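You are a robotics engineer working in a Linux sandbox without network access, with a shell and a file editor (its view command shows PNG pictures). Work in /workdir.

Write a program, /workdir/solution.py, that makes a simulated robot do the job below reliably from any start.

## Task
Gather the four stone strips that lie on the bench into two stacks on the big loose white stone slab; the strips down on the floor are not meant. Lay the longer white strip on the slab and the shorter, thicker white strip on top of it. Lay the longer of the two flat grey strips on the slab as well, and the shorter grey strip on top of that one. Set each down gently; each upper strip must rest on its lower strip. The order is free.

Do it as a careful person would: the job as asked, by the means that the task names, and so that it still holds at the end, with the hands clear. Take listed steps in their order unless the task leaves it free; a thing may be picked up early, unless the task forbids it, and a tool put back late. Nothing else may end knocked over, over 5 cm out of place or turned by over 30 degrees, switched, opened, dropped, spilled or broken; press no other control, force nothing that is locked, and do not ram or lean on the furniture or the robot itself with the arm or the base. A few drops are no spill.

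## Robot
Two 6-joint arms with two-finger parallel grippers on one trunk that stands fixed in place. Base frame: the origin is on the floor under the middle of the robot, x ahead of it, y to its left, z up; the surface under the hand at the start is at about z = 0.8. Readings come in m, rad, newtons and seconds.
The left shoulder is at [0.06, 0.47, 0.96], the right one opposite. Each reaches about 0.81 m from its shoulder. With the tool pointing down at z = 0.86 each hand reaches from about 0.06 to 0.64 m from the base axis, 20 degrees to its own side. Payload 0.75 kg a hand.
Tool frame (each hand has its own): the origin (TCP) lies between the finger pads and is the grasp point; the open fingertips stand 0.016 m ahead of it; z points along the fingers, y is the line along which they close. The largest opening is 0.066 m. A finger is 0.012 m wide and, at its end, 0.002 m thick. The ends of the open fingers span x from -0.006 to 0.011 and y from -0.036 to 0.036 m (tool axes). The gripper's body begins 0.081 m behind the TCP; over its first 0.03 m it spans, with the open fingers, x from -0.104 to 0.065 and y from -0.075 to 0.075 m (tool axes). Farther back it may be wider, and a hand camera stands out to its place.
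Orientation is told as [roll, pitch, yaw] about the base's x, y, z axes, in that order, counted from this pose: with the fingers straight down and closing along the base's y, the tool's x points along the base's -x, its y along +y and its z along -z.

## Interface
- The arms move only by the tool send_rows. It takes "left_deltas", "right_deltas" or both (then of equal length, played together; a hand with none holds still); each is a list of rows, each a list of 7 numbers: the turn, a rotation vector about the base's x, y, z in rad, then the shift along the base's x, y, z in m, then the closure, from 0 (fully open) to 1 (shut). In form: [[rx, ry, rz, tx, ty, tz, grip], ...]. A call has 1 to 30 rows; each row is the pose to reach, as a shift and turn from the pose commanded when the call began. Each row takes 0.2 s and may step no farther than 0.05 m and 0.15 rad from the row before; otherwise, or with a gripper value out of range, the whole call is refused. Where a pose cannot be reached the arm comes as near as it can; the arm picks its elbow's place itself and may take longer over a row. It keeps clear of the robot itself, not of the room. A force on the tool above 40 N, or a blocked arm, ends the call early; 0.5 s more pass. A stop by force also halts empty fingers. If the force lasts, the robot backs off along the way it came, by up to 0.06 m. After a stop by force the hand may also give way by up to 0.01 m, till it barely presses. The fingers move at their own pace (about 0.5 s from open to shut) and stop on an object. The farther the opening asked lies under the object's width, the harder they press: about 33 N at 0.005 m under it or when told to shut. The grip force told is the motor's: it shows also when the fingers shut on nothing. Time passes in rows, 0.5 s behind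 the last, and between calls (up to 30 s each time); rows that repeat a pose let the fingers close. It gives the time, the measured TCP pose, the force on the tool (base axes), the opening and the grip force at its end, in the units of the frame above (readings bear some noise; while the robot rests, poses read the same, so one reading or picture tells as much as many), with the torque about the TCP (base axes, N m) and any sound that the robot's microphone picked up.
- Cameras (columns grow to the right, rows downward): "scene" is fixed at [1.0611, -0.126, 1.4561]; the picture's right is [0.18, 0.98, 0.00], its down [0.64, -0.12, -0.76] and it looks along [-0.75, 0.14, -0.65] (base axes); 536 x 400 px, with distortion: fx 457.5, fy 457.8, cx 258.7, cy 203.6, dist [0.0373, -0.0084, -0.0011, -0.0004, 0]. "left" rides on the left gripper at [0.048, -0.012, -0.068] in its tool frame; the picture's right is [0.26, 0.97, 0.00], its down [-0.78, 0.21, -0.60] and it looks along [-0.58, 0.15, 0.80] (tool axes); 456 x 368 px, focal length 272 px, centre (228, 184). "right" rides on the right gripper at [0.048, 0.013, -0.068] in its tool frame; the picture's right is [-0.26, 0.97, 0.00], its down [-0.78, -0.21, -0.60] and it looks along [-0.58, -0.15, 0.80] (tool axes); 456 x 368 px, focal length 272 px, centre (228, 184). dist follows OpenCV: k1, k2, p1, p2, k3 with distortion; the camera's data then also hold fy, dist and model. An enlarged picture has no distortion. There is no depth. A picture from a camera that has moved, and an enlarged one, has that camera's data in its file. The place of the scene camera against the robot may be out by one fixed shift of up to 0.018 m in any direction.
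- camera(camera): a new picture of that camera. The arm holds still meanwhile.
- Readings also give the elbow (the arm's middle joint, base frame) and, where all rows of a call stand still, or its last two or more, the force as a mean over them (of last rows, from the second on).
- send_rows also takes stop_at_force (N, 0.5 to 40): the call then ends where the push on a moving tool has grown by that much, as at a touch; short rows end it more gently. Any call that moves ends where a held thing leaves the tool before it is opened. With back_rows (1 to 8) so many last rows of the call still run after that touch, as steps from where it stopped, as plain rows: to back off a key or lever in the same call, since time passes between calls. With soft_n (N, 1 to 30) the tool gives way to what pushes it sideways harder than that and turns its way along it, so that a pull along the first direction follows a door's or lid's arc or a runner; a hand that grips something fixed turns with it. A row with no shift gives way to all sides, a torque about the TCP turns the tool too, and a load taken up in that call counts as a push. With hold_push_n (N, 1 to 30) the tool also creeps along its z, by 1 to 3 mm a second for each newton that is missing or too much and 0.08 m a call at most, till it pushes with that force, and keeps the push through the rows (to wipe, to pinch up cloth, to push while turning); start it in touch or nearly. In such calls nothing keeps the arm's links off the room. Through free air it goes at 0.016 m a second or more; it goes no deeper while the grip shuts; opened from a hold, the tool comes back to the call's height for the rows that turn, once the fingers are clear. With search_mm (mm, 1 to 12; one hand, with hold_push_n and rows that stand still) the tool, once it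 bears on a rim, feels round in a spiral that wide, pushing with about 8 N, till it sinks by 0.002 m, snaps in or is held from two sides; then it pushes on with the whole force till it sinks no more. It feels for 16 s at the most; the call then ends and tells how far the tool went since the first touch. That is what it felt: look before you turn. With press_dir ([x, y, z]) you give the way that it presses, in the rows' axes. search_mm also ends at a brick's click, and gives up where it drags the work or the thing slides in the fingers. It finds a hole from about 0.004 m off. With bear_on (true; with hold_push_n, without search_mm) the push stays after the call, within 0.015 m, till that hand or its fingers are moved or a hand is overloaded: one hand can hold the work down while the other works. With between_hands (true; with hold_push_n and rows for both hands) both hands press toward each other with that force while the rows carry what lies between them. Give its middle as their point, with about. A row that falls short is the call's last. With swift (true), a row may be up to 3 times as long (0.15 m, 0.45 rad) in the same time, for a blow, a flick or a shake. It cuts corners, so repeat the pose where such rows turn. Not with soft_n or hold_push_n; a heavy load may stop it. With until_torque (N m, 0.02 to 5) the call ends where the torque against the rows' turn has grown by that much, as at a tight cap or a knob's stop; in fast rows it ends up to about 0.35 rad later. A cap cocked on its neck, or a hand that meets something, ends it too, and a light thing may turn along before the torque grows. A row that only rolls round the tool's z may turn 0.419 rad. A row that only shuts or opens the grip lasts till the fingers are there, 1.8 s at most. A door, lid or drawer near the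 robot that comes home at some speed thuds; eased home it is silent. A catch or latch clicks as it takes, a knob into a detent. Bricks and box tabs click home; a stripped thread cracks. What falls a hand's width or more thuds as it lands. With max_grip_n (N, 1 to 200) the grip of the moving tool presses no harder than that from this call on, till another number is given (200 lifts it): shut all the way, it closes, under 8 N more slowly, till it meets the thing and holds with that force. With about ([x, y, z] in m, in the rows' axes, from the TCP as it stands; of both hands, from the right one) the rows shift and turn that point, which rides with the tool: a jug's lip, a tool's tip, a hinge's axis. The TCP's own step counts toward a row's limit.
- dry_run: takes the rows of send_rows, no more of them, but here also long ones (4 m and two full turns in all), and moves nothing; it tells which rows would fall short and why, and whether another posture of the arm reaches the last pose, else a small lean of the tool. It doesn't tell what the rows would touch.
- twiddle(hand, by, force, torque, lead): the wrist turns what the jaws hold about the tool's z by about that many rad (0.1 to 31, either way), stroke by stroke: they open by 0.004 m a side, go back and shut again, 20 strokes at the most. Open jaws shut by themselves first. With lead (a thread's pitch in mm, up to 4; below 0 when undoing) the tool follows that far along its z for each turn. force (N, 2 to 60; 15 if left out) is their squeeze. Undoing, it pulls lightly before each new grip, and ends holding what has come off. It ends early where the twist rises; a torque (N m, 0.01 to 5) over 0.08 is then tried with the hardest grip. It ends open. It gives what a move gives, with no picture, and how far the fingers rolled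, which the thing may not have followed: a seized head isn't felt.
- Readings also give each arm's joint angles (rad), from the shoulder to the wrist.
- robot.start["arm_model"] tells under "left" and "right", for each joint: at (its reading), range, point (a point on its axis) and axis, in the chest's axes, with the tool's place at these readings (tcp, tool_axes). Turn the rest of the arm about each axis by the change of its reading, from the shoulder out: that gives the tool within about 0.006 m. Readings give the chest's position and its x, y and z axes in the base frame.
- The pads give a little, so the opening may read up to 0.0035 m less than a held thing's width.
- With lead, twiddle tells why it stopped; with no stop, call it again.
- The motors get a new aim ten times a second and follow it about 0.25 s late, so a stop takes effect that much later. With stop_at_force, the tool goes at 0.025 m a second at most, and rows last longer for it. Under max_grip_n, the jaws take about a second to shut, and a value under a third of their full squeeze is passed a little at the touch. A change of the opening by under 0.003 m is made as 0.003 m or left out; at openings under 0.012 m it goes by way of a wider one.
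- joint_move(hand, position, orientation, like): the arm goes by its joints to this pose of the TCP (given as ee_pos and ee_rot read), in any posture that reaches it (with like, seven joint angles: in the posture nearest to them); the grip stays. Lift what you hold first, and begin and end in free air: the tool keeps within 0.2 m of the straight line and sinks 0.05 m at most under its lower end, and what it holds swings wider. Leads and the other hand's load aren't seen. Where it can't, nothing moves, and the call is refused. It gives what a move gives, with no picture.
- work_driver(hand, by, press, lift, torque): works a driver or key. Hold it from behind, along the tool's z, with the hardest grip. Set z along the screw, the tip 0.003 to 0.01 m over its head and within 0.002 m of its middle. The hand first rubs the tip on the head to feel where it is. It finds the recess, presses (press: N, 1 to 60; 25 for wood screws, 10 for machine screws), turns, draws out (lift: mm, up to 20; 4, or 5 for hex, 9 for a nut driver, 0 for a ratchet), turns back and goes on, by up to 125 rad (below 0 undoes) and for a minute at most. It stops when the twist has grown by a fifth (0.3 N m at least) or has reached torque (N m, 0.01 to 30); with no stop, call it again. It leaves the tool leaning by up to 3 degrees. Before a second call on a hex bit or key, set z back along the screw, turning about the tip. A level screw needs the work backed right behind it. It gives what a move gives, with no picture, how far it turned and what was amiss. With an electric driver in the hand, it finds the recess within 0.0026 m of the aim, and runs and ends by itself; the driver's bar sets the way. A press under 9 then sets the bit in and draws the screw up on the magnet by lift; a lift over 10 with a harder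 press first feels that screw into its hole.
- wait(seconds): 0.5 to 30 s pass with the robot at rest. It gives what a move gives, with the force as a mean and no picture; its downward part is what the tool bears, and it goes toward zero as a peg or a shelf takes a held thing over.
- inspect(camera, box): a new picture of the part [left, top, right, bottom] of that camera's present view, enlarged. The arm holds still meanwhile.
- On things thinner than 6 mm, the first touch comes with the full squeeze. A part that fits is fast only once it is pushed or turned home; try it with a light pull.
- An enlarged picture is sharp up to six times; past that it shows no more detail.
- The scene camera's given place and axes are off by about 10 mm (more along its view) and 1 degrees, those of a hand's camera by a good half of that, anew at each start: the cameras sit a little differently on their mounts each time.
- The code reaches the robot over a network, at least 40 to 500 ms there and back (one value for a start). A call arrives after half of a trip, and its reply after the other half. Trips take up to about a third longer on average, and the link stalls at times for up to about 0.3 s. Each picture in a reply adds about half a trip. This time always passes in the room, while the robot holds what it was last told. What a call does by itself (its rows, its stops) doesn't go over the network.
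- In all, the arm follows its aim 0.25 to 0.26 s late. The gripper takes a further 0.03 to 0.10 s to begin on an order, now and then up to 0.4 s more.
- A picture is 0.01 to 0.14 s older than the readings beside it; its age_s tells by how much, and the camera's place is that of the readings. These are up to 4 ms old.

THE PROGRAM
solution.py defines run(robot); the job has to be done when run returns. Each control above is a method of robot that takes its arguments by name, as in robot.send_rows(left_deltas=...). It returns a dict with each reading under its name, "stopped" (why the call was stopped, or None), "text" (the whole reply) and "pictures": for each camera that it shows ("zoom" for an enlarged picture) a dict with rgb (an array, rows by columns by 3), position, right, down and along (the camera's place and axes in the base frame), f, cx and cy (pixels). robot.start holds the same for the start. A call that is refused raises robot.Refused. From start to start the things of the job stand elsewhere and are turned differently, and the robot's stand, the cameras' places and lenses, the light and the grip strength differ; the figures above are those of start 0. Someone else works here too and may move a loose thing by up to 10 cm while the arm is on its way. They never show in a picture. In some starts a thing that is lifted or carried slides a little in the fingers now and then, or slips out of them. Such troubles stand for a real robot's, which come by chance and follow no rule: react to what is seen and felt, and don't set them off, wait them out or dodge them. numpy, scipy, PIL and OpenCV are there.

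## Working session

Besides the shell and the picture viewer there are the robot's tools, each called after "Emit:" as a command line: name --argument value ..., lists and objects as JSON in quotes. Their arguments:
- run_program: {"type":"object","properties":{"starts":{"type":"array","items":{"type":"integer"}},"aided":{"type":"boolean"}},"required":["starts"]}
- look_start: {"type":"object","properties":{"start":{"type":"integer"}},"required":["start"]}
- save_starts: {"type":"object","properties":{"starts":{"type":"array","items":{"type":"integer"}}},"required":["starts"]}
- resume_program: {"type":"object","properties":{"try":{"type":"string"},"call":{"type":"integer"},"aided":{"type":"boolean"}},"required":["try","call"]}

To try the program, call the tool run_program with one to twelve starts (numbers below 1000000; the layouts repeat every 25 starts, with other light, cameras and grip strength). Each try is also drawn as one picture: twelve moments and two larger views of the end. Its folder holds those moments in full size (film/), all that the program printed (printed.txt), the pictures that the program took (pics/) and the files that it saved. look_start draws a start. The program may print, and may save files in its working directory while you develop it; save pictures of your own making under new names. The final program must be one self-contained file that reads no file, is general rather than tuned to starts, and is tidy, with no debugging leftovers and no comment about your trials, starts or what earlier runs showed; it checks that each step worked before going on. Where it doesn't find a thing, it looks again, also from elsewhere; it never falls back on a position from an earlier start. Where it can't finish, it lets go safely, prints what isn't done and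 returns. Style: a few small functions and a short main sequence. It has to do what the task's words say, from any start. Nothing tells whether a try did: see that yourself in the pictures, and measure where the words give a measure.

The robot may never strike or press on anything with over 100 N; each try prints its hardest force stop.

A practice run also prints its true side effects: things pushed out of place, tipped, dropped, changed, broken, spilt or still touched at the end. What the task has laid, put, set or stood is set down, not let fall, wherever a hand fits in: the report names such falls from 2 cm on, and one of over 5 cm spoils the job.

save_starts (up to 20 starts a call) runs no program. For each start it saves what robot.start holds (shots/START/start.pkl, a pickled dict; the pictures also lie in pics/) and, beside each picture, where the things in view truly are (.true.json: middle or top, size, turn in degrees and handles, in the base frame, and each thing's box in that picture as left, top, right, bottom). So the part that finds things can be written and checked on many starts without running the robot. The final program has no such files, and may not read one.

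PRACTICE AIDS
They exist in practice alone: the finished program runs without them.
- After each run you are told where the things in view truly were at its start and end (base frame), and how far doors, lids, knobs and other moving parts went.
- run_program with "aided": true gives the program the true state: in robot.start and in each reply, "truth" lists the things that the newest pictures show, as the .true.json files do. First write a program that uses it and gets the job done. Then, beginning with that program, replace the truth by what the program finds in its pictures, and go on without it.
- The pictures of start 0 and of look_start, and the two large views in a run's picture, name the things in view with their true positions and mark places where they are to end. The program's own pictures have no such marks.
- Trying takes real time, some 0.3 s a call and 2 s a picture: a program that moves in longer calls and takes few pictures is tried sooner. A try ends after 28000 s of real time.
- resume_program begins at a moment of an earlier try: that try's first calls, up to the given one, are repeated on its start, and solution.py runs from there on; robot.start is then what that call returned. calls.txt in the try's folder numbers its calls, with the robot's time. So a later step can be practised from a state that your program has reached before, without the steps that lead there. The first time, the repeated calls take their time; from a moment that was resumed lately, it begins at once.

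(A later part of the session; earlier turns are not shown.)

```bash
cd /workdir && cut -c1-200 runs/007_start7/printed.txt | sed -n 1,260p
```

```text
  1 left park.go                      tip [0.2288 0.3008 1.0354] yaw 0.2 err [-7. -7.  4.] [-1.2  0.8  5.4] F [ 8.1 -7.2  8.4] w 0.066 
  4 right park.go                      tip [ 0.2291 -0.3001  1.0375] yaw 0.1 err [ 9. -9.  2.] [-0.9 -0.1  7.5] F [6.3 8.2 4. ] w 0.066 
9 SURVEY {'slab': [0.5], 'long white': [0.53, 0.07, 0.53], 'short white': [0.16, 0.08, 0.48], 'long grey': [0.35, 0.37, 0.1], 'short grey': [0.12, 0.39, 0.12]}
      slab         [0.374  0.0534 0.8   ] 80.3 truth [0.356, 0.064, 0.807] 81.0 tilt 0
      long white   [0.4032 0.2818 0.8   ] 5.3 truth [0.382, 0.296, 0.81] -174.0 tilt 0
      short white  [0.37   0.4594 0.8   ] 32.0 truth [0.343, 0.475, 0.815] -148.0 tilt 0
      long grey    [ 0.5101 -0.1821  0.8   ] -11.1 truth [0.499, -0.172, 0.806] -10.0 tilt 0
      short grey   [ 0.3741 -0.376   0.8   ] -61.0 truth [0.361, -0.363, 0.806] -60.0 tilt 0
=== PICK long grey
 10 right pick.overview.go             tip [ 0.3617 -0.1578  0.9849] yaw -11.1 err [-8. 16. -1.] [-0.7 -4.6 -5.1] F [-10.8 -12.1  -5.2] w 0.066 
   fit#13 pick.locate ['long grey'] [ 0.5045 -0.1786  0.8   ] yaw -7.9 score 0.47/1.00 tilt [-0.1 -1.3] 0.2s
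 14 right pick.go                      tip [ 0.5002 -0.1777  0.8362] yaw -7.9 err [1. 4. 0.] [-4.3  0.9 -0.8] F [-15.8 -10.1   0.9] w 0.058 
   fit#14 pick.locate ['long grey'] [ 0.5054 -0.1762  0.8   ] yaw -7.5 score 0.28/0.63 tilt [-0.2 -0.9] 0.2s
   UNMOVED long grey True call 17
 18 right pick.feel_down               tip [ 0.5065 -0.1776  0.825 ] yaw -7.5 err [ 6. -6. -1.] [ 1.1 -1.4 -0.9] F [-16.6  -9.7   1.1] w 0.058 
 19 right pick.feel_down               tip [ 0.5101 -0.1736  0.8179] yaw -7.6 err [ 14. -21.  -2.] [4.6 2.6 3. ] F [5.1 1.3 5. ] w 0.058 
 20 right pick.feel_down               tip [ 0.5082 -0.1743  0.8046] yaw -7.6 err [-4.  8. -0.] [-1.8 -0.8 -4.4] F [3.3 0.3 5.1] w 0.058 
 21 right pick.feel_down               tip [ 0.5048 -0.1765  0.8004] yaw -7.3 err [ 2. -0.  3.] [-0.6 -0.3 -0.2] F [-13.7  -8.9   4.7] w 0.0575 
 22 right pick.feel_down               tip [ 0.5052 -0.1759  0.8002] yaw -7.7 err [-3.  2. -4.] [-0.3  0.2  3.8] F [-10.7  -7.6  11. ] w 0.0587 
 23 right pick.feel_down               tip [ 0.5055 -0.1759  0.8001] yaw -8.0 err [ 2. -5. -5.] [0.3 0.1 3.9] F [ 6.9  4.4 20.4] w 0.0588 
      TRUTH long grey [0.498, -0.177, 0.806] -11.0 tilt 0 [0.8, 0.812]
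    grip Grip(name='long grey', lean=np.float64(0.0), hang=np.float64(0.00018825603063465923)) offset [-0.0057  0.0035  0.    ] mount [-0.0001  0.007   0.0034]
      TRUTH long grey [0.497, -0.173, 0.833] -10.0 tilt 1 [0.825, 0.84]
 26 right bring.carry.go               tip [ 0.5038 -0.1754  0.8256] yaw -7.3 err [-7. 15.  3.] [ -1.7   0.7 -11.5] F [  0.7   0.1 -11.8] w 0.034 
      TRUTH long grey [0.497, -0.173, 0.842] -11.0 tilt 1 [0.834, 0.849]
 27 right bring.carry.go               tip [ 0.5036 -0.1753  0.8347] yaw -7.7 err [-3. 10. -4.] [-1.9  0.8 -2.5] F [11.8  6.4 -8.4] w 0.034 
      TRUTH long grey [0.47, -0.137, 0.846] -11.0 tilt 1 [0.84, 0.853]
 28 right bring.carry.go               tip [ 0.4774 -0.1402  0.8394] yaw -7.4 err [-3. -4.  1.] [1.  1.7 2.2] F [21.6 16.8 -6.1] w 0.034 
      TRUTH long grey [0.439, -0.103, 0.846] -15.0 tilt 0 [0.84, 0.852]
 29 right bring.carry.go               tip [ 0.4468 -0.106   0.8386] yaw -11.4 err [-4. -8.  1.] [-0.6  1.6  1.4] F [13.7 11.7 -5.9] w 0.034 
      TRUTH long grey [0.41, -0.066, 0.85] -27.0 tilt 1 [0.843, 0.857]
 30 right bring.carry.go               tip [ 0.4176 -0.0707  0.8426] yaw -23.5 err [ -9. -11.  -2.] [-0.7  2.6  5.4] F [-11.9 -14.1  -3.1] w 0.034 
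      TRUTH long grey [0.382, -0.03, 0.846] -39.0 tilt 1 [0.839, 0.853]
 31 right bring.carry.go               tip [ 0.3891 -0.0363  0.8425] yaw -35.1 err [ -4. -14.   4.] [-0.3  2.6  5.3] F [-13.5 -19.2  -1.9] w 0.0338 
      TRUTH long grey [0.352, 0.007, 0.845] -51.0 tilt 1 [0.838, 0.852]
 32 right bring.carry.go               tip [ 0.3586 -0.0002  0.8417] yaw -47.5 err [ -3. -14.  -3.] [-1.7  4.4  4.5] F [-13.6 -23.3  -3.3] w 0.0338 
   UNMOVED slab True call 33
 34 right set_down.go                  tip [ 0.36   -0.0003  0.8409] yaw -47.8 err [ 1. -6. -8.] [-0.3  4.4  3.7] F [11.9 19.7 -2.8] w 0.0338 
      TRUTH long grey [0.354, 0.001, 0.832] -51.0 tilt 1 [0.823, 0.841]
 35 right set_down.feel_down           tip [ 0.3601 -0.0062  0.8281] yaw -47.1 err [1. 1. 3.] [-0.2 -1.5 -2.8] F [13.  21.4 -4.6] w 0.0338 
      TRUTH long grey [0.354, 0.003, 0.827] -51.0 tilt 2 [0.817, 0.837]
 36 right set_down.feel_down           tip [ 0.3601 -0.0041  0.8228] yaw -47.2 err [10. -0.  1.] [-0.2  0.5  1.2] F [-2.8 -4.6  1.6] w 0.0338 
      TRUTH long grey [0.354, 0.002, 0.822] -51.0 tilt 0 [0.815, 0.829]
 37 right set_down.feel_down           tip [ 0.3597 -0.0052  0.8181] yaw -47.1 err [-3. -3.  3.] [-0.6 -0.6 -0.7] F [-11.7 -19.1  -1.2] w 0.0338 
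 38 right set_down.feel_down           tip [ 0.3612 -0.0029  0.8172] yaw -47.1 err [ 6. -9.  4.] [0.9 1.8 3.1] F [-11.1 -17.    6. ] w 0.0338 
 39 right set_down.feel_down           tip [ 0.3618 -0.0017  0.817 ] yaw -47.1 err [12. -3. -0.] [0.6 1.2 3.8] F [-10.1 -15.3   6.6] w 0.0338 
 40 right set_down.feel_down           tip [ 0.3619 -0.0017  0.817 ] yaw -47.1 err [-0. -0. -0.] [0.1 0.  4. ] F [-2.9 -7.2 14.2] w 0.0338 
GAP long grey 0.0018 0.0002
      TRUTH long grey [0.353, 0.001, 0.833] -51.0 tilt 2 [0.825, 0.841]
 42 right set_down.go                  tip [ 0.3588 -0.0063  0.8287] yaw -47.5 err [-15.   8.  -4.] [-1.5 -1.7 -8.5] F [  1.7   2.2 -11.8] w 0.0338 
      TRUTH long grey [0.354, 0.002, 0.842] -50.0 tilt 1 [0.835, 0.849]
 43 right set_down.go                  tip [ 0.3598 -0.0043  0.8375] yaw -47.1 err [-4.  2.  3.] [-0.5  0.4  0.3] F [  4.5   6.4 -10.3] w 0.0338 
      TRUTH long grey [0.353, 0.002, 0.834] -50.0 tilt 1 [0.828, 0.841]
 44 right set_down.feel_down           tip [ 0.359  -0.0055  0.8301] yaw -47.1 err [1. 1. 3.] [-1.3 -0.8  2.6] F [5.2 7.6 1.5] w 0.0338 
      TRUTH long grey [0.351, -0.001, 0.825] -51.0 tilt 1 [0.819, 0.832]
 45 right set_down.feel_down           tip [ 0.3577 -0.0079  0.8208] yaw -47.1 err [-2.  2.  0.] [-1.3 -2.4 -1.8] F [4.2 6.7 0.8] w 0.0338 
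      TRUTH long grey [0.353, 0.001, 0.821] -51.0 tilt 1 [0.815, 0.828]
 46 right set_down.feel_down           tip [ 0.3593 -0.0054  0.8174] yaw -47.4 err [-2.  5. -1.] [-1.  -0.8  0.6] F [-14.2 -20.5  -1.8] w 0.0338 
 47 right set_down.feel_down           tip [ 0.3597 -0.0051  0.8165] yaw -47.3 err [ 4. -2. -1.] [-0.6 -0.5  3.1] F [10.  15.  11.4] w 0.0338 
 48 right set_down.feel_down           tip [ 0.3597 -0.0051  0.8164] yaw -47.3 err [ 4. -3. -0.] [0.  0.1 3.9] F [ 6.8 10.  17. ] w 0.0338 
GAP long grey 0.0012 0.0002
 51 right withdraw.rise                tip [ 0.3602 -0.0058  0.8719] yaw -47.2 err [-20.   5.   1.] [ 1.5  0.7 -2.5] F [-0.6 -0.3 -7.5] w 0.0537 
 53 right withdraw.park.go             tip [ 0.2318 -0.2971  1.0483] yaw 0.1 err [38. 18.  2.] [ 1.8  2.9 18.3] F [8.1 7.2 3.8] w 0.0658 
56 SURVEY {'slab': [0.45], 'long white': [0.53, 0.07, 0.53], 'short white': [0.12, 0.08, 0.48], 'long grey': [0.41, 0.07, 0.09], 'short grey': [0.13, 0.39, 0.12]}
      slab         [0.374  0.0534 0.8   ] 80.3 truth [0.356, 0.064, 0.807] 81.0 tilt 0
      long white   [0.4033 0.2818 0.8   ] 5.4 truth [0.382, 0.296, 0.81] -174.0 tilt 0
      short white  [0.37   0.4592 0.8   ] 31.9 truth [0.343, 0.475, 0.815] -148.0 tilt 0
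      long grey    [ 0.3707 -0.0079  0.815 ] -53.1 truth [0.353, 0.002, 0.821] -51.0 tilt 0
      short grey   [ 0.3741 -0.3758  0.8   ] -61.7 truth [0.361, -0.363, 0.806] -60.0 tilt 0
=== PICK short grey
 57 right pick.overview.go             tip [ 0.3203 -0.2848  0.9885] yaw -61.5 err [-7. 15.  4.] [-0.4 -1.  -1.5] F [-9.4 -6.  -3.6] w 0.0658 
   fit#28 pick.locate ['short grey'] [ 0.3716 -0.3821  0.8   ] yaw -58.3 score 0.38/1.00 tilt [1.9 0.6] 0.1s
 61 right pick.go                      tip [ 0.3669 -0.3846  0.8347] yaw -58.0 err [ 3. 18.  5.] [-5.  -2.  -2.3] F [1.5 1.2 5.4] w 0.0439 
 62 right pick.go                      tip [ 0.3713 -0.3846  0.8348] yaw -58.6 err [-5.  1. -5.] [-0.6 -2.  -2.2] F [-10.   -4.    1.7] w 0.0439 
   fit#29 pick.locate ['short grey'] [ 0.3689 -0.3815  0.8   ] yaw -55.0 score 0.19/0.64 tilt [1.6 0.1] 0.1s
   UNMOVED short grey True call 65
 66 right pick.go                      tip [ 0.3685 -0.3828  0.8367] yaw -55.2 err [ 4. -1. -3.] [-0.7 -0.9 -0.3] F [12.7  3.8 -3.6] w 0.0439 
   fit#30 pick.locate ['short grey'] [ 0.3685 -0.3763  0.8   ] yaw -52.7 score 0.18/0.64 tilt [-1.2 -0. ] 0.1s
   UNMOVED short grey True call 69
 70 right pick.go                      tip [ 0.3685 -0.3769  0.8359] yaw -52.4 err [1. 4. 4.] [-0.4 -0.2 -1.1] F [-8.6 -3.5  1.8] w 0.0439 
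   fit#31 pick.locate ['short grey'] [ 0.3743 -0.3865  0.8   ] yaw -55.6 score 0.19/0.70 tilt [ 1.3 -0.3] 0.1s
   UNMOVED short grey True call 73
 74 right pick.go                      tip [ 0.3727 -0.3878  0.8349] yaw -55.4 err [-10.   1.   3.] [-1.9 -0.9 -2.1] F [-9.1 -2.3  3.5] w 0.0439 
   fit#32 pick.locate ['short grey'] [ 0.3727 -0.3838  0.8   ] yaw -52.6 score 0.18/0.64 tilt [0.9 0.3] 0.1s
   UNMOVED short grey True call 77
 78 right pick.feel_down               tip [ 0.3721 -0.3838  0.824 ] yaw -52.6 err [ 6.  8. -1.] [-1.   0.4 -1. ] F [1.3 1.6 6.5] w 0.0439 
 79 right pick.feel_down               tip [ 0.373  -0.3853  0.8135] yaw -52.5 err [-2.  2.  1.] [-0.1 -1.  -0.5] F [2.9 1.2 6.5] w 0.0439 
 80 right pick.feel_down               tip [ 0.3722 -0.385   0.8059] yaw -52.6 err [-3.  4. -1.] [-0.9 -0.7 -0.8] F [2.  0.2 6.4] w 0.0439 
 81 right pick.feel_down               tip [ 0.3718 -0.3843  0.8007] yaw -52.7 err [-3.  4. -3.] [-1.3 -0.  -1.2] F [ 0.4 -0.9 11.2] w 0.044 
 82 right pick.feel_down               tip [ 0.3727 -0.384   0.8007] yaw -52.7 err [-1. -1. -2.] [-0.4  0.3  4. ] F [-1.8  1.4 26.7] w 0.0454 
 83 right pick.feel_down               tip [ 0.3732 -0.3837  0.8008] yaw -52.7 err [  4. -10.   1.] [0.6 0.3 4.1] F [-5.   2.5 37.9] w 0.0462 
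      TRUTH short grey [0.353, -0.368, 0.806] -57.0 tilt 1 [0.8, 0.812]
    grip Grip(name='short grey', lean=np.float64(0.08726646259971647), hang=np.float64(0.000793778097555764)) offset [-0.0025 -0.0063  0.    ] mount [-0.0001  0.007   0.0034]
      TRUTH short grey [0.367, -0.358, 0.841] -57.0 tilt 3 [0.835, 0.848]
 86 right bring.carry.go               tip [ 0.3807 -0.3789  0.8349] yaw -52.7 err [  6. -14.  -1.] [7.6 5.3 0.1] F [  0.5  -0.8 -10.9] w 0.0196 
      TRUTH short grey [0.363, -0.36, 0.845] -56.0 tilt 3 [0.838, 0.852]
 87 right bring.carry.go               tip [ 0.3774 -0.3811  0.8386] yaw -52.1 err [ 11. -18.   9.] [4.3 3.2 3.8] F [11.8  4.7 -7.1] w 0.0196 
      TRUTH short grey [0.36, -0.332, 0.843] -57.0 tilt 2 [0.836, 0.849]
 88 right bring.carry.go               tip [ 0.374  -0.3532  0.8365] yaw -52.3 err [-1. -5.  5.] [1.9 2.  1.7] F [-11.   -6.   -0.9] w 0.0196 
      TRUTH short grey [0.358, -0.304, 0.842] -57.0 tilt 2 [0.835, 0.849]
 89 right bring.carry.go               tip [ 0.3722 -0.3254  0.8358] yaw -52.3 err [-2. -5.  5.] [1.2 0.6 1. ] F [-10.9  -6.   -1.5] w 0.0196 
      TRUTH short grey [0.357, -0.274, 0.842] -57.0 tilt 1 [0.834, 0.849]
 90 right bring.carry.go               tip [ 0.372  -0.2956  0.8349] yaw -52.7 err [ 1. -1. -2.] [1.9 1.2 0.1] F [-10.1  -7.2  -0.9] w 0.0196 
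      TRUTH short grey [0.356, -0.245, 0.842] -57.0 tilt 1 [0.834, 0.849]
 91 right bring.carry.go               tip [ 0.3708 -0.2664  0.8351] yaw -52.7 err [-1. -1. -2.] [1.7 1.4 0.3] F [-9.5 -8.  -0.8] w 0.0196 
      TRUTH short grey [0.351, -0.219, 0.841] -43.0 tilt 2 [0.833, 0.849]
 92 right bring.carry.go               tip [ 0.3708 -0.2372  0.8341] yaw -38.3 err [8. 3. 1.] [ 2.7  1.3 -0.7] F [-9.6 -9.3  1.5] w 0.0196 
      TRUTH short grey [0.346, -0.196, 0.86] -21.0 tilt 3 [0.853, 0.867]
 93 right bring.carry.go               tip [ 0.3705 -0.2062  0.8529] yaw -17.0 err [15.  1. -0.] [3.3 3.  3.1] F [-7.3 -8.4 -2.9] w 0.0196 
      TRUTH short grey [0.343, -0.175, 0.855] 1.0 tilt 3 [0.847, 0.862]
 94 right bring.carry.go               tip [ 0.3682 -0.1767  0.8476] yaw 4.7 err [5. 6. 5.] [ 2.   3.2 -2.2] F [ -9.  -11.3   0.2] w 0.0196 
      TRUTH short grey [0.344, -0.155, 0.854] 22.0 tilt 5 [0.841, 0.866]
 95 right bring.carry.go               tip [ 0.3677 -0.148   0.8482] yaw 26.2 err [ 2. 17.  7.] [ 2.5  2.5 -1.6] F [ -9.7 -11.7  -0.8] w 0.0196 
      TRUTH short grey [0.346, -0.133, 0.849] 43.0 tilt 6 [0.835, 0.864]
 96 right bring.carry.go               tip [ 0.3645 -0.119   0.8439] yaw 47.7 err [-2. 16.  9.] [ 0.4  2.2 -5.9] F [ -9.7 -11.9  -1.4] w 0.0196 
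      TRUTH short grey [0.352, -0.109, 0.85] 65.0 tilt 7 [0.833, 0.866]
 97 right bring.carry.go               tip [ 0.3637 -0.0904  0.844 ] yaw 68.7 err [-4. 19.  4.] [ 0.9  1.5 -5.8] F [-10.9 -14.3  -0.8] w 0.0196 
      TRUTH short grey [0.359, -0.082, 0.848] 86.0 tilt 7 [0.83, 0.866]
 98 right bring.carry.go               tip [ 0.3623 -0.0609  0.8422] yaw 90.2 err [-7. 14.  5.] [ 0.6  1.9 -7.6] F [-11.3 -15.5  -0.5] w 0.0196 
      TRUTH short grey [0.366, -0.052, 0.847] 108.0 tilt 7 [0.828, 0.866]
 99 right bring.carry.go               tip [ 0.3605 -0.0322  0.8413] yaw 111.9 err [-14.  17.  12.] [ 0.1  1.5 -8.5] F [-12.3 -17.6  -1.5] w 0.0196 
      TRUTH short grey [0.365, -0.052, 0.843] 108.0 tilt 7 [0.824, 0.862]
100 right bring.carry.go               tip [ 0.36   -0.0324  0.8374] yaw 111.7 err [-14.  15.   9.] [ -0.5   1.3 -12.4] F [12.4 16.4 -3.4] w 0.0196 
      TRUTH short grey [0.365, -0.054, 0.851] 108.0 tilt 8 [0.832, 0.87]
101 right bring.carry.go               tip [ 0.3596 -0.0337  0.8453] yaw 111.4 err [-4.  6.  3.] [-0.9 -0.  -4.5] F [14.3 19.6 -3.2] w 0.0196 
      TRUTH short grey [0.372, -0.02, 0.857] 129.0 tilt 8 [0.837, 0.878]
102 right bring.carry.go               tip [ 0.3598 -0.0043  0.8524] yaw 132.4 err [11.  7. -5.] [0.5 0.4 2.6] F [-14.2 -20.8  -1.6] w 0.0196 
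   UNMOVED long grey False call 103
104 right bring.carry.go               tip [ 0.3596 -0.004   0.8523] yaw 132.7 err [4. 6. 0.] [0.3 0.7 2.5] F [ -6.4 -10.3   0.7] w 0.0196 
      TRUTH short grey [0.373, -0.05, 0.852] 129.0 tilt 8 [0.833, 0.872]
105 right bring.carry.go               tip [ 0.36   -0.0339  0.8471] yaw 132.6 err [-7.  6. -1.] [-0.3 -0.1 -2.7] F [13.7 20.3 -4.1] w 0.0196 
      TRUTH short grey [0.375, -0.078, 0.857] 129.0 tilt 10 [0.833, 0.88]
106 right bring.carry.go               tip [ 0.3624 -0.0623  0.8534] yaw 133.0 err [ 2. -5.  4.] [1.  0.6 3.6] F [12.8 18.3 -3.7] w 0.0196 
      TRUTH short grey [0.375, -0.108, 0.857] 129.0 tilt 10 [0.833, 0.88]
107 right bring.carry.go               tip [ 0.3623 -0.0923  0.8537] yaw 133.0 err [ 5. -5.  4.] [-0.  -0.2  3.9] F [12.4 16.4 -3.6] w 0.0196 
      TRUTH short grey [0.374, -0.138, 0.846] 129.0 tilt 10 [0.822, 0.87]
108 right bring.carry.go               tip [ 0.3609 -0.1228  0.843 ] yaw 133.0 err [10. -1.  4.] [-2.4 -1.6  5.2] F [10.3 12.4 -5.2] w 0.0196 
      TRUTH short grey [0.372, -0.169, 0.858] 115.0 tilt 10 [0.836, 0.881]
109 right bring.carry.go               tip [ 0.3636 -0.151   0.8557] yaw 118.8 err [ 2. -9.  6.] [-0.8 -0.7  5.9] F [11.8 12.3 -4.8] w 0.0196 
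      TRUTH short grey [0.366, -0.201, 0.861] 93.0 tilt 9 [0.839, 0.883]
110 right bring.carry.go               tip [ 0.3667 -0.1802  0.8579] yaw 97.3 err [ -6. -18.   2.] [ 1.1 -0.8  8.1] F [11.8 11.5 -4.5] w 0.0196 
      TRUTH short grey [0.367, -0.201, 0.858] 92.0 tilt 10 [0.835, 0.882]
111 right bring.carry.go               tip [ 0.367  -0.1801  0.8559] yaw 96.4 err [  8. -16. -14.] [ 1.4 -0.7  6.1] F [3.  2.9 4.4] w 0.0196 
      TRUTH short grey [0.358, -0.228, 0.853] 71.0 tilt 9 [0.832, 0.875]
112 right bring.carry.go               tip [ 0.3668 -0.208   0.8508] yaw 76.0 err [-10.  -9.   4.] [-0.1  0.5  1. ] F [12.1 11.1 -4.7] w 0.0196 
      TRUTH short grey [0.352, -0.255, 0.854] 50.0 tilt 8 [0.833, 0.874]
113 right bring.carry.go               tip [ 0.3683 -0.2391  0.8512] yaw 54.2 err [-8. -3. -3.] [ 0.3 -1.4  1.4] F [12.2  9.1 -5.1] w 0.0196 
      TRUTH short grey [0.349, -0.276, 0.854] 28.0 tilt 8 [0.834, 0.874]
114 right bring.carry.go               tip [ 0.3705 -0.2668  0.8521] yaw 32.6 err [ -6. -12.  -7.] [1.3 0.2 2.3] F [11.   7.8 -6.4] w 0.0196 
      TRUTH short grey [0.346, -0.297, 0.84] 6.0 tilt 8 [0.821, 0.859]
115 right bring.carry.go               tip [ 0.37   -0.2959  0.8383] yaw 11.1 err [ -7. -12. -10.] [-0.2  0.4  3.5] F [5.6 3.6 1.4] w 0.0196 
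      TRUTH short grey [0.349, -0.317, 0.84] -15.0 tilt 7 [0.822, 0.858]
116 right bring.carry.go               tip [ 0.3725 -0.3247  0.8382] yaw -9.7 err [ -7. -13.   2.] [1.3 0.9 3.4] F [10.4  5.2 -6.3] w 0.0196 
      TRUTH short grey [0.352, -0.341, 0.84] -37.0 tilt 6 [0.824, 0.856]
117 right bring.carry.go               tip [ 0.3722 -0.3565  0.838 ] yaw -31.7 err [-12.  -3.  -9.] [-0.  -1.5  3.2] F [11.3  5.  -7.4] w 0.0196 
      TRUTH short grey [0.358, -0.364, 0.84] -58.0 tilt 5 [0.825, 0.854]
118 right bring.carry.go               tip [ 0.3716 -0.3852  0.8373] yaw -53.0 err [-6.  2. -8.] [-1.5 -1.   2.5] F [12.2  4.5 -7. ] w 0.0196 
121 SURVEY {'slab': [0.45], 'long white': [0.53, 0.16, 0.53], 'short white': [0.12, 0.2, 0.48], 'long grey': [0.41, 0.15, 0.14]}
      slab         [0.374  0.0533 0.8   ] 80.3 truth [0.356, 0.064, 0.807] 81.0 tilt 0
      long white   [0.4033 0.2818 0.8   ] 5.3 truth [0.382, 0.296, 0.81] -174.0 tilt 0
      short white  [0.3686 0.4582 0.8   ] 31.6 truth [0.343, 0.475, 0.815] -148.0 tilt 0
      long grey    [ 0.3707 -0.0079  0.815 ] -53.1 truth [0.353, 0.002, 0.821] -51.0 tilt 0
      TRUTH short grey [0.357, -0.364, 0.836] -58.0 tilt 5 [0.822, 0.85]
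122 right bring.carry.go               tip [ 0.3707 -0.3852  0.8336] yaw -52.9 err [-3.  6. -6.] [-2.3 -0.9 -1.2] F [-2.2  0.7  4.4] w 0.0196 
      TRUTH short grey [0.358, -0.333, 0.839] -58.0 tilt 4 [0.825, 0.853]
123 right bring.carry.go               tip [ 0.3715 -0.3552  0.8364] yaw -53.1 err [ -1.   3. -10.] [-0.6 -0.1  1.6] F [-11.2  -5.5  -0.7] w 0.0196 
      TRUTH short grey [0.357, -0.305, 0.837] -58.0 tilt 4 [0.823, 0.85]
124 right bring.carry.go               tip [ 0.3714 -0.3271  0.8341] yaw -53.1 err [ -2.   3. -10.] [ 0.4 -1.1 -0.7] F [-10.7  -6.3  -1.2] w 0.0196 
      TRUTH short grey [0.354, -0.275, 0.837] -57.0 tilt 4 [0.823, 0.851]
125 right bring.carry.go               tip [ 0.3691 -0.2968  0.8347] yaw -52.8 err [-7.  2. -5.] [-0.9 -0.  -0.1] F [-10.4  -7.7   0.5] w 0.0196 
      TRUTH short grey [0.353, -0.245, 0.836] -57.0 tilt 4 [0.823, 0.85]
126 right bring.carry.go               tip [ 0.3683 -0.2666  0.8333] yaw -52.7 err [-8.  8. -3.] [-0.7  1.1 -1.5] F [-10.5  -8.2   0. ] w 0.0196 
      TRUTH short grey [0.349, -0.218, 0.835] -43.0 tilt 4 [0.822, 0.849]
127 right bring.carry.go               tip [ 0.368  -0.2359  0.8324] yaw -38.3 err [0. 4. 1.] [-0.1  2.6 -2.4] F [-8.6 -8.   0.4] w 0.0196 
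      TRUTH short grey [0.344, -0.197, 0.854] -22.0 tilt 5 [0.84, 0.867]
128 right bring.carry.go               tip [ 0.3676 -0.2074  0.8498] yaw -17.2 err [ 6.  9. -4.] [0.5 1.7 0. ] F [-1.1 -1.4 -8.6] w 0.0196 
      TRUTH short grey [0.343, -0.176, 0.853] 0.0 tilt 6 [0.837, 0.868]
129 right bring.carry.go               tip [ 0.3681 -0.178   0.8494] yaw 4.8 err [6. 8. 7.] [ 1.9  1.8 -0.4] F [-10.1 -10.2  -1. ] w 0.0196 
      TRUTH short grey [0.342, -0.156, 0.852] 22.0 tilt 7 [0.835, 0.868]
130 right bring.carry.go               tip [ 0.3652 -0.1496  0.848 ] yaw 26.2 err [ 0. 16.  7.] [ 0.1  0.9 -1.8] F [-10.2 -12.2  -0.8] w 0.0196 
      TRUTH short grey [0.346, -0.132, 0.846] 43.0 tilt 13 [0.818, 0.875]
131 right bring.carry.go               tip [ 0.3644 -0.1193  0.8478] yaw 47.6 err [ 1. 16.  8.] [ 0.4  1.9 -2. ] F [-10.4 -12.2  -1.3] w 0.0196 
      TRUTH short grey [0.352, -0.108, 0.846] 64.0 tilt 14 [0.816, 0.876]
132 right bring.carry.go               tip [ 0.3638 -0.0903  0.8471] yaw 68.6 err [-1. 17.  2.] [ 1.   1.7 -2.7] F [-10.5 -13.7  -2. ] w 0.0196 
      TRUTH short grey [0.359, -0.081, 0.844] 86.0 tilt 15 [0.812, 0.875]
133 right bring.carry.go               tip [ 0.3622 -0.0611  0.8451] yaw 90.4 err [-3. 10.  9.] [ 0.5  1.6 -4.7] F [-11.9 -15.1  -1.2] w 0.0196 
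      TRUTH short grey [0.366, -0.05, 0.842] 108.0 tilt 16 [0.809, 0.876]
134 right bring.carry.go               tip [ 0.361  -0.0314  0.8437] yaw 111.7 err [-4. 21.  9.] [ 0.5  2.2 -6.1] F [-12.3 -17.2  -1.2] w 0.0196 
      TRUTH long grey [0.366, 0.015, 0.821] -44.0 tilt 0 [0.815, 0.827]
      TRUTH short grey [0.372, -0.02, 0.84] 128.0 tilt 11 [0.815, 0.865]
135 right bring.carry.go               tip [ 0.3595 -0.0046  0.8398] yaw 132.7 err [-16.  17.   2.] [  0.3   0.  -10. ] F [-14.6 -22.7  -0.8] w 0.0196 
136 right bring.carry.go               tip [ 0.3584 -0.0042  0.8385] yaw 132.9 err [-21.  15.   6.] [ -0.9   0.4 -11.3] F [14.1 19.2 -0.9] w 0.0196 
      TRUTH short grey [0.37, -0.02, 0.844] 129.0 tilt 10 [0.821, 0.867]
137 right bring.carry.go               tip [ 0.3576 -0.0047  0.8432] yaw 132.8 err [-6.  4.  2.] [-1.6 -0.  -6.6] F [16.5 23.5 -3.7] w 0.0196 
   UNMOVED long grey False call 138
      TRUTH short grey [0.373, -0.02, 0.85] 129.0 tilt 10 [0.826, 0.873]
139 right bring.carry.go               tip [ 0.3602 -0.0035  0.8489] yaw 132.8 err [ 1. -0.  2.] [ 1.   1.1 -0.9] F [-1.   0.2 -8. ] w 0.0196 
      TRUTH short grey [0.375, -0.048, 0.855] 129.0 tilt 10 [0.831, 0.879]
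140 right bring.carry.go               tip [ 0.3621 -0.0329  0.8543] yaw 132.9 err [ 7. -5.  2.] [1.8 0.9 4.5] F [14.1 19.4 -3.9] w 0.0196 
      TRUTH short grey [0.375, -0.077, 0.855] 129.0 tilt 10 [0.831, 0.879]
141 right bring.carry.go               tip [ 0.3622 -0.0615  0.8544] yaw 132.8 err [11. -5.  1.] [0.9 1.4 4.6] F [12.5 18.  -2.7] w 0.0196 
      TRUTH short grey [0.376, -0.107, 0.855] 129.0 tilt 11 [0.831, 0.88]
142 right bring.carry.go               tip [ 0.3634 -0.0915  0.8549] yaw 133.1 err [12.  0.  6.] [1.1 0.6 5.1] F [12.9 15.3 -2.9] w 0.0196 
      TRUTH short grey [0.377, -0.137, 0.842] 129.0 tilt 13 [0.814, 0.87]
143 right bring.carry.go               tip [ 0.3644 -0.1218  0.8435] yaw 132.8 err [14. -9.  0.] [ 1.1 -0.6  5.7] F [13.8 14.9 -4.1] w 0.0196 
      TRUTH short grey [0.373, -0.168, 0.857] 114.0 tilt 12 [0.83, 0.884]
144 right bring.carry.go               tip [ 0.3654 -0.1498  0.8582] yaw 118.9 err [  2. -17.   6.] [1.  0.5 8.4] F [12.4 13.5 -4.2] w 0.0196 
      TRUTH short grey [0.373, -0.171, 0.854] 114.0 tilt 12 [0.826, 0.882]
145 right bring.carry.go               tip [ 0.3656 -0.152   0.8556] yaw 118.1 err [  7. -14.  -8.] [ 1.2 -1.7  5.8] F [-2.  -1.6  2. ] w 0.0196 
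      TRUTH short grey [0.366, -0.201, 0.849] 92.0 tilt 12 [0.823, 0.876]
146 right bring.carry.go               tip [ 0.3661 -0.1804  0.8508] yaw 96.9 err [-2. -9. -4.] [ 0.5 -1.1  1. ] F [12.3 11.  -4.8] w 0.0196 
      TRUTH short grey [0.359, -0.228, 0.85] 70.0 tilt 11 [0.824, 0.875]
147 right bring.carry.go               tip [ 0.3678 -0.2085  0.8514] yaw 75.3 err [-11. -12.  -8.] [ 1.  -0.   1.6] F [10.2  9.2 -5.9] w 0.0196 
      TRUTH short grey [0.351, -0.254, 0.851] 49.0 tilt 10 [0.826, 0.875]
148 right bring.carry.go               tip [ 0.3676 -0.2387  0.8522] yaw 54.2 err [-13.  -4.  -3.] [-0.4 -1.   2.4] F [12.2  9.  -3.7] w 0.0196 
      TRUTH short grey [0.348, -0.276, 0.85] 28.0 tilt 10 [0.826, 0.874]
149 right bring.carry.go               tip [ 0.3696 -0.2677  0.8516] yaw 32.8 err [ -6. -11.  -4.] [ 0.5 -0.7  1.8] F [11.9  8.3 -4.4] w 0.0196 
      TRUTH short grey [0.345, -0.297, 0.834] 6.0 tilt 10 [0.811, 0.857]
150 right bring.carry.go               tip [ 0.3693 -0.2963  0.8361] yaw 11.3 err [-9. -7. -6.] [-0.9  0.1  1.3] F [1.4 2.  5.2] w 0.0196 
      TRUTH short grey [0.349, -0.318, 0.835] -16.0 tilt 9 [0.813, 0.856]
151 right bring.carry.go               tip [ 0.3729 -0.3264  0.8367] yaw -10.3 err [ -6. -11.  -9.] [ 1.7 -0.8  1.9] F [11.4  6.1 -6. ] w 0.0196 
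      TRUTH short grey [0.35, -0.34, 0.835] -37.0 tilt 8 [0.816, 0.855]
152 right bring.carry.go               tip [ 0.3699 -0.3554  0.8374] yaw -31.5 err [-11.   1.  -6.] [-2.3 -0.5  2.6] F [ 8.6  3.4 -7.5] w 0.0196 
      TRUTH short grey [0.359, -0.365, 0.837] -58.0 tilt 7 [0.817, 0.856]
153 right bring.carry.go               tip [ 0.373  -0.3872  0.8387] yaw -52.9 err [-11.   0.  -6.] [-0.  -3.   3.9] F [ 7.2  1.9 -6.9] w 0.0196 
156 SURVEY {'slab': [0.49], 'long white': [0.53, 0.14, 0.53], 'short white': [0.12, 0.15, 0.48], 'long grey': [0.41, 0.14, 0.1]}
      slab         [0.374  0.0532 0.8   ] 80.3 truth [0.356, 0.064, 0.807] 81.0 tilt 0
      long white   [0.4033 0.2818 0.8   ] 5.3 truth [0.382, 0.296, 0.81] -174.0 tilt 0
      short white  [0.3701 0.4593 0.8   ] 31.8 truth [0.343, 0.475, 0.815] -148.0 tilt 0
      long grey    [0.3824 0.0072 0.815 ] -45.9 truth [0.367, 0.016, 0.821] -44.0 tilt 0
      TRUTH short grey [0.358, -0.364, 0.831] -58.0 tilt 7 [0.813, 0.849]
157 right bring.carry.go               tip [ 0.3719 -0.3853  0.833 ] yaw -52.8 err [-5.  7. -5.] [-1.1 -1.1 -1.8] F [0.9 1.  4.5] w 0.0196 
      TRUTH short grey [0.36, -0.334, 0.833] -58.0 tilt 7 [0.815, 0.851]
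158 right bring.carry.go               tip [ 0.3745 -0.3562  0.835 ] yaw -52.7 err [-3.  4. -3.] [ 1.5 -0.1  0.2] F [-10.3  -5.2  -0.4] w 0.0196 
      TRUTH short grey [0.359, -0.305, 0.833] -58.0 tilt 7 [0.815, 0.851]
159 right bring.carry.go               tip [ 0.3737 -0.3269  0.835 ] yaw -52.7 err [-4.  3. -3.] [0.8 1.1 0.2] F [-10.   -5.9  -0.4] w 0.0196 
      TRUTH short grey [0.359, -0.277, 0.833] -58.0 tilt 7 [0.815, 0.851]
160 right bring.carry.go               tip [ 0.3732 -0.2984  0.8344] yaw -52.7 err [ 0.  0. -2.] [ 0.5  1.4 -0.4] F [-11.4  -7.3  -0.6] w 0.0196 
      TRUTH short grey [0.359, -0.249, 0.832] -58.0 tilt 7 [0.814, 0.849]
161 right bring.carry.go               tip [ 0.3734 -0.2711  0.8331] yaw -52.7 err [-1. -1. -2.] [ 0.7  0.6 -1.7] F [-10.4  -7.6  -1.3] w 0.0196 
      TRUTH short grey [0.354, -0.223, 0.831] -51.0 tilt 6 [0.814, 0.848]
162 right bring.carry.go               tip [ 0.3715 -0.2432  0.8325] yaw -46.1 err [-3.  7. -8.] [-1.1  0.3 -2.3] F [-10.1  -8.7   1. ] w 0.0196 
      TRUTH short grey [0.35, -0.2, 0.832] -30.0 tilt 7 [0.814, 0.849]
163 right bring.carry.go               tip [ 0.373  -0.2139  0.8324] yaw -24.7 err [4. 9. 7.] [ 0.4  1.4 -2.4] F [-7.6 -8.   0.7] w 0.0196 
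      TRUTH short grey [0.347, -0.18, 0.846] -9.0 tilt 7 [0.828, 0.864]
164 right bring.carry.go               tip [ 0.3726 -0.1862  0.8466] yaw -4.1 err [-1. 15.  7.] [ 0.   0.7 -3.2] F [-7.6 -9.1  0.1] w 0.0196 
      TRUTH short grey [0.348, -0.161, 0.842] 11.0 tilt 14 [0.813, 0.872]
165 right bring.carry.go               tip [ 0.3723 -0.1587  0.8475] yaw 16.4 err [-8. 14.  4.] [-0.2 -0.1 -2.3] F [-10.5 -11.5  -1.1] w 0.0196 
      TRUTH short grey [0.351, -0.138, 0.84] 32.0 tilt 15 [0.809, 0.872]
166 right bring.carry.go               tip [ 0.372  -0.1283  0.8451] yaw 36.9 err [-2. 15.  3.] [-0.2  2.  -4.7] F [-10.5 -12.7  -1.4] w 0.0196 
      TRUTH short grey [0.358, -0.117, 0.84] 53.0 tilt 16 [0.807, 0.874]
167 right bring.carry.go               tip [ 0.3735 -0.1013  0.8454] yaw 57.8 err [-6. 14.  8.] [ 1.6  0.7 -4.4] F [-11.  -13.1  -0.6] w 0.0196 
      TRUTH short grey [0.364, -0.09, 0.839] 73.0 tilt 17 [0.804, 0.874]
168 right bring.carry.go               tip [ 0.3719 -0.0713  0.844 ] yaw 78.0 err [-4. 17.  2.] [ 0.2  2.5 -5.8] F [-11.8 -15.4  -2.3] w 0.0196 
      TRUTH short grey [0.372, -0.065, 0.836] 95.0 tilt 16 [0.803, 0.87]
169 right bring.carry.go               tip [ 0.3725 -0.0452  0.8424] yaw 98.9 err [-12.  19.   6.] [ 1.1  0.5 -7.4] F [-11.9 -17.6  -1.3] w 0.0196 
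      TRUTH short grey [0.378, -0.036, 0.835] 115.0 tilt 11 [0.81, 0.86]
170 right bring.carry.go               tip [ 0.3701 -0.0175  0.8392] yaw 119.4 err [-17.  23.   5.] [ -1.    0.1 -10.6] F [-14.  -19.7  -1.3] w 0.0196 
171 right bring.carry.go               tip [ 0.3699 -0.0155  0.84  ] yaw 119.9 err [-16.  17.  13.] [-1.2  2.1 -9.8] F [ 6.9  8.  -2.6] w 0.0196 
      TRUTH short grey [0.379, -0.038, 0.837] 115.0 tilt 10 [0.814, 0.861]
```

```bash
cd /workdir/dev && python show.py 007_start7 28 29 30 31 32 33 && cat sheet.py
```

```text
6
import pickle,sys,cv2,numpy as np
from PIL import Image
def sheet(ims,path,cols=4,size=(456,368)):
    rows=(len(ims)+cols-1)//cols
    W=np.zeros((rows*size[1],cols*size[0],3),np.uint8)
    for i,(im,tag) in enumerate(ims):
        im=cv2.resize(np.ascontiguousarray(im),size,interpolation=cv2.INTER_AREA)
        cv2.putText(im,tag,(4,14),cv2.FONT_HERSHEY_SIMPLEX,.45,(255,255,0),1,cv2.LINE_AA)
        W[(i//cols)*size[1]:(i//cols+1)*size[1],(i%cols)*size[0]:(i%cols+1)*size[0]]=im
    Image.fromarray(W).save(path)
if __name__=='__main__':
    L=pickle.load(open(f'../runs/{sys.argv[1]}/log.pkl','rb'))
    ims=[(p['rgb'],e[1]+' '+c) for e in L for c,p in e[3].get('pictures',{}).items() if sys.argv[2] in e[1]]
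    sheet(ims,sys.argv[3])
```

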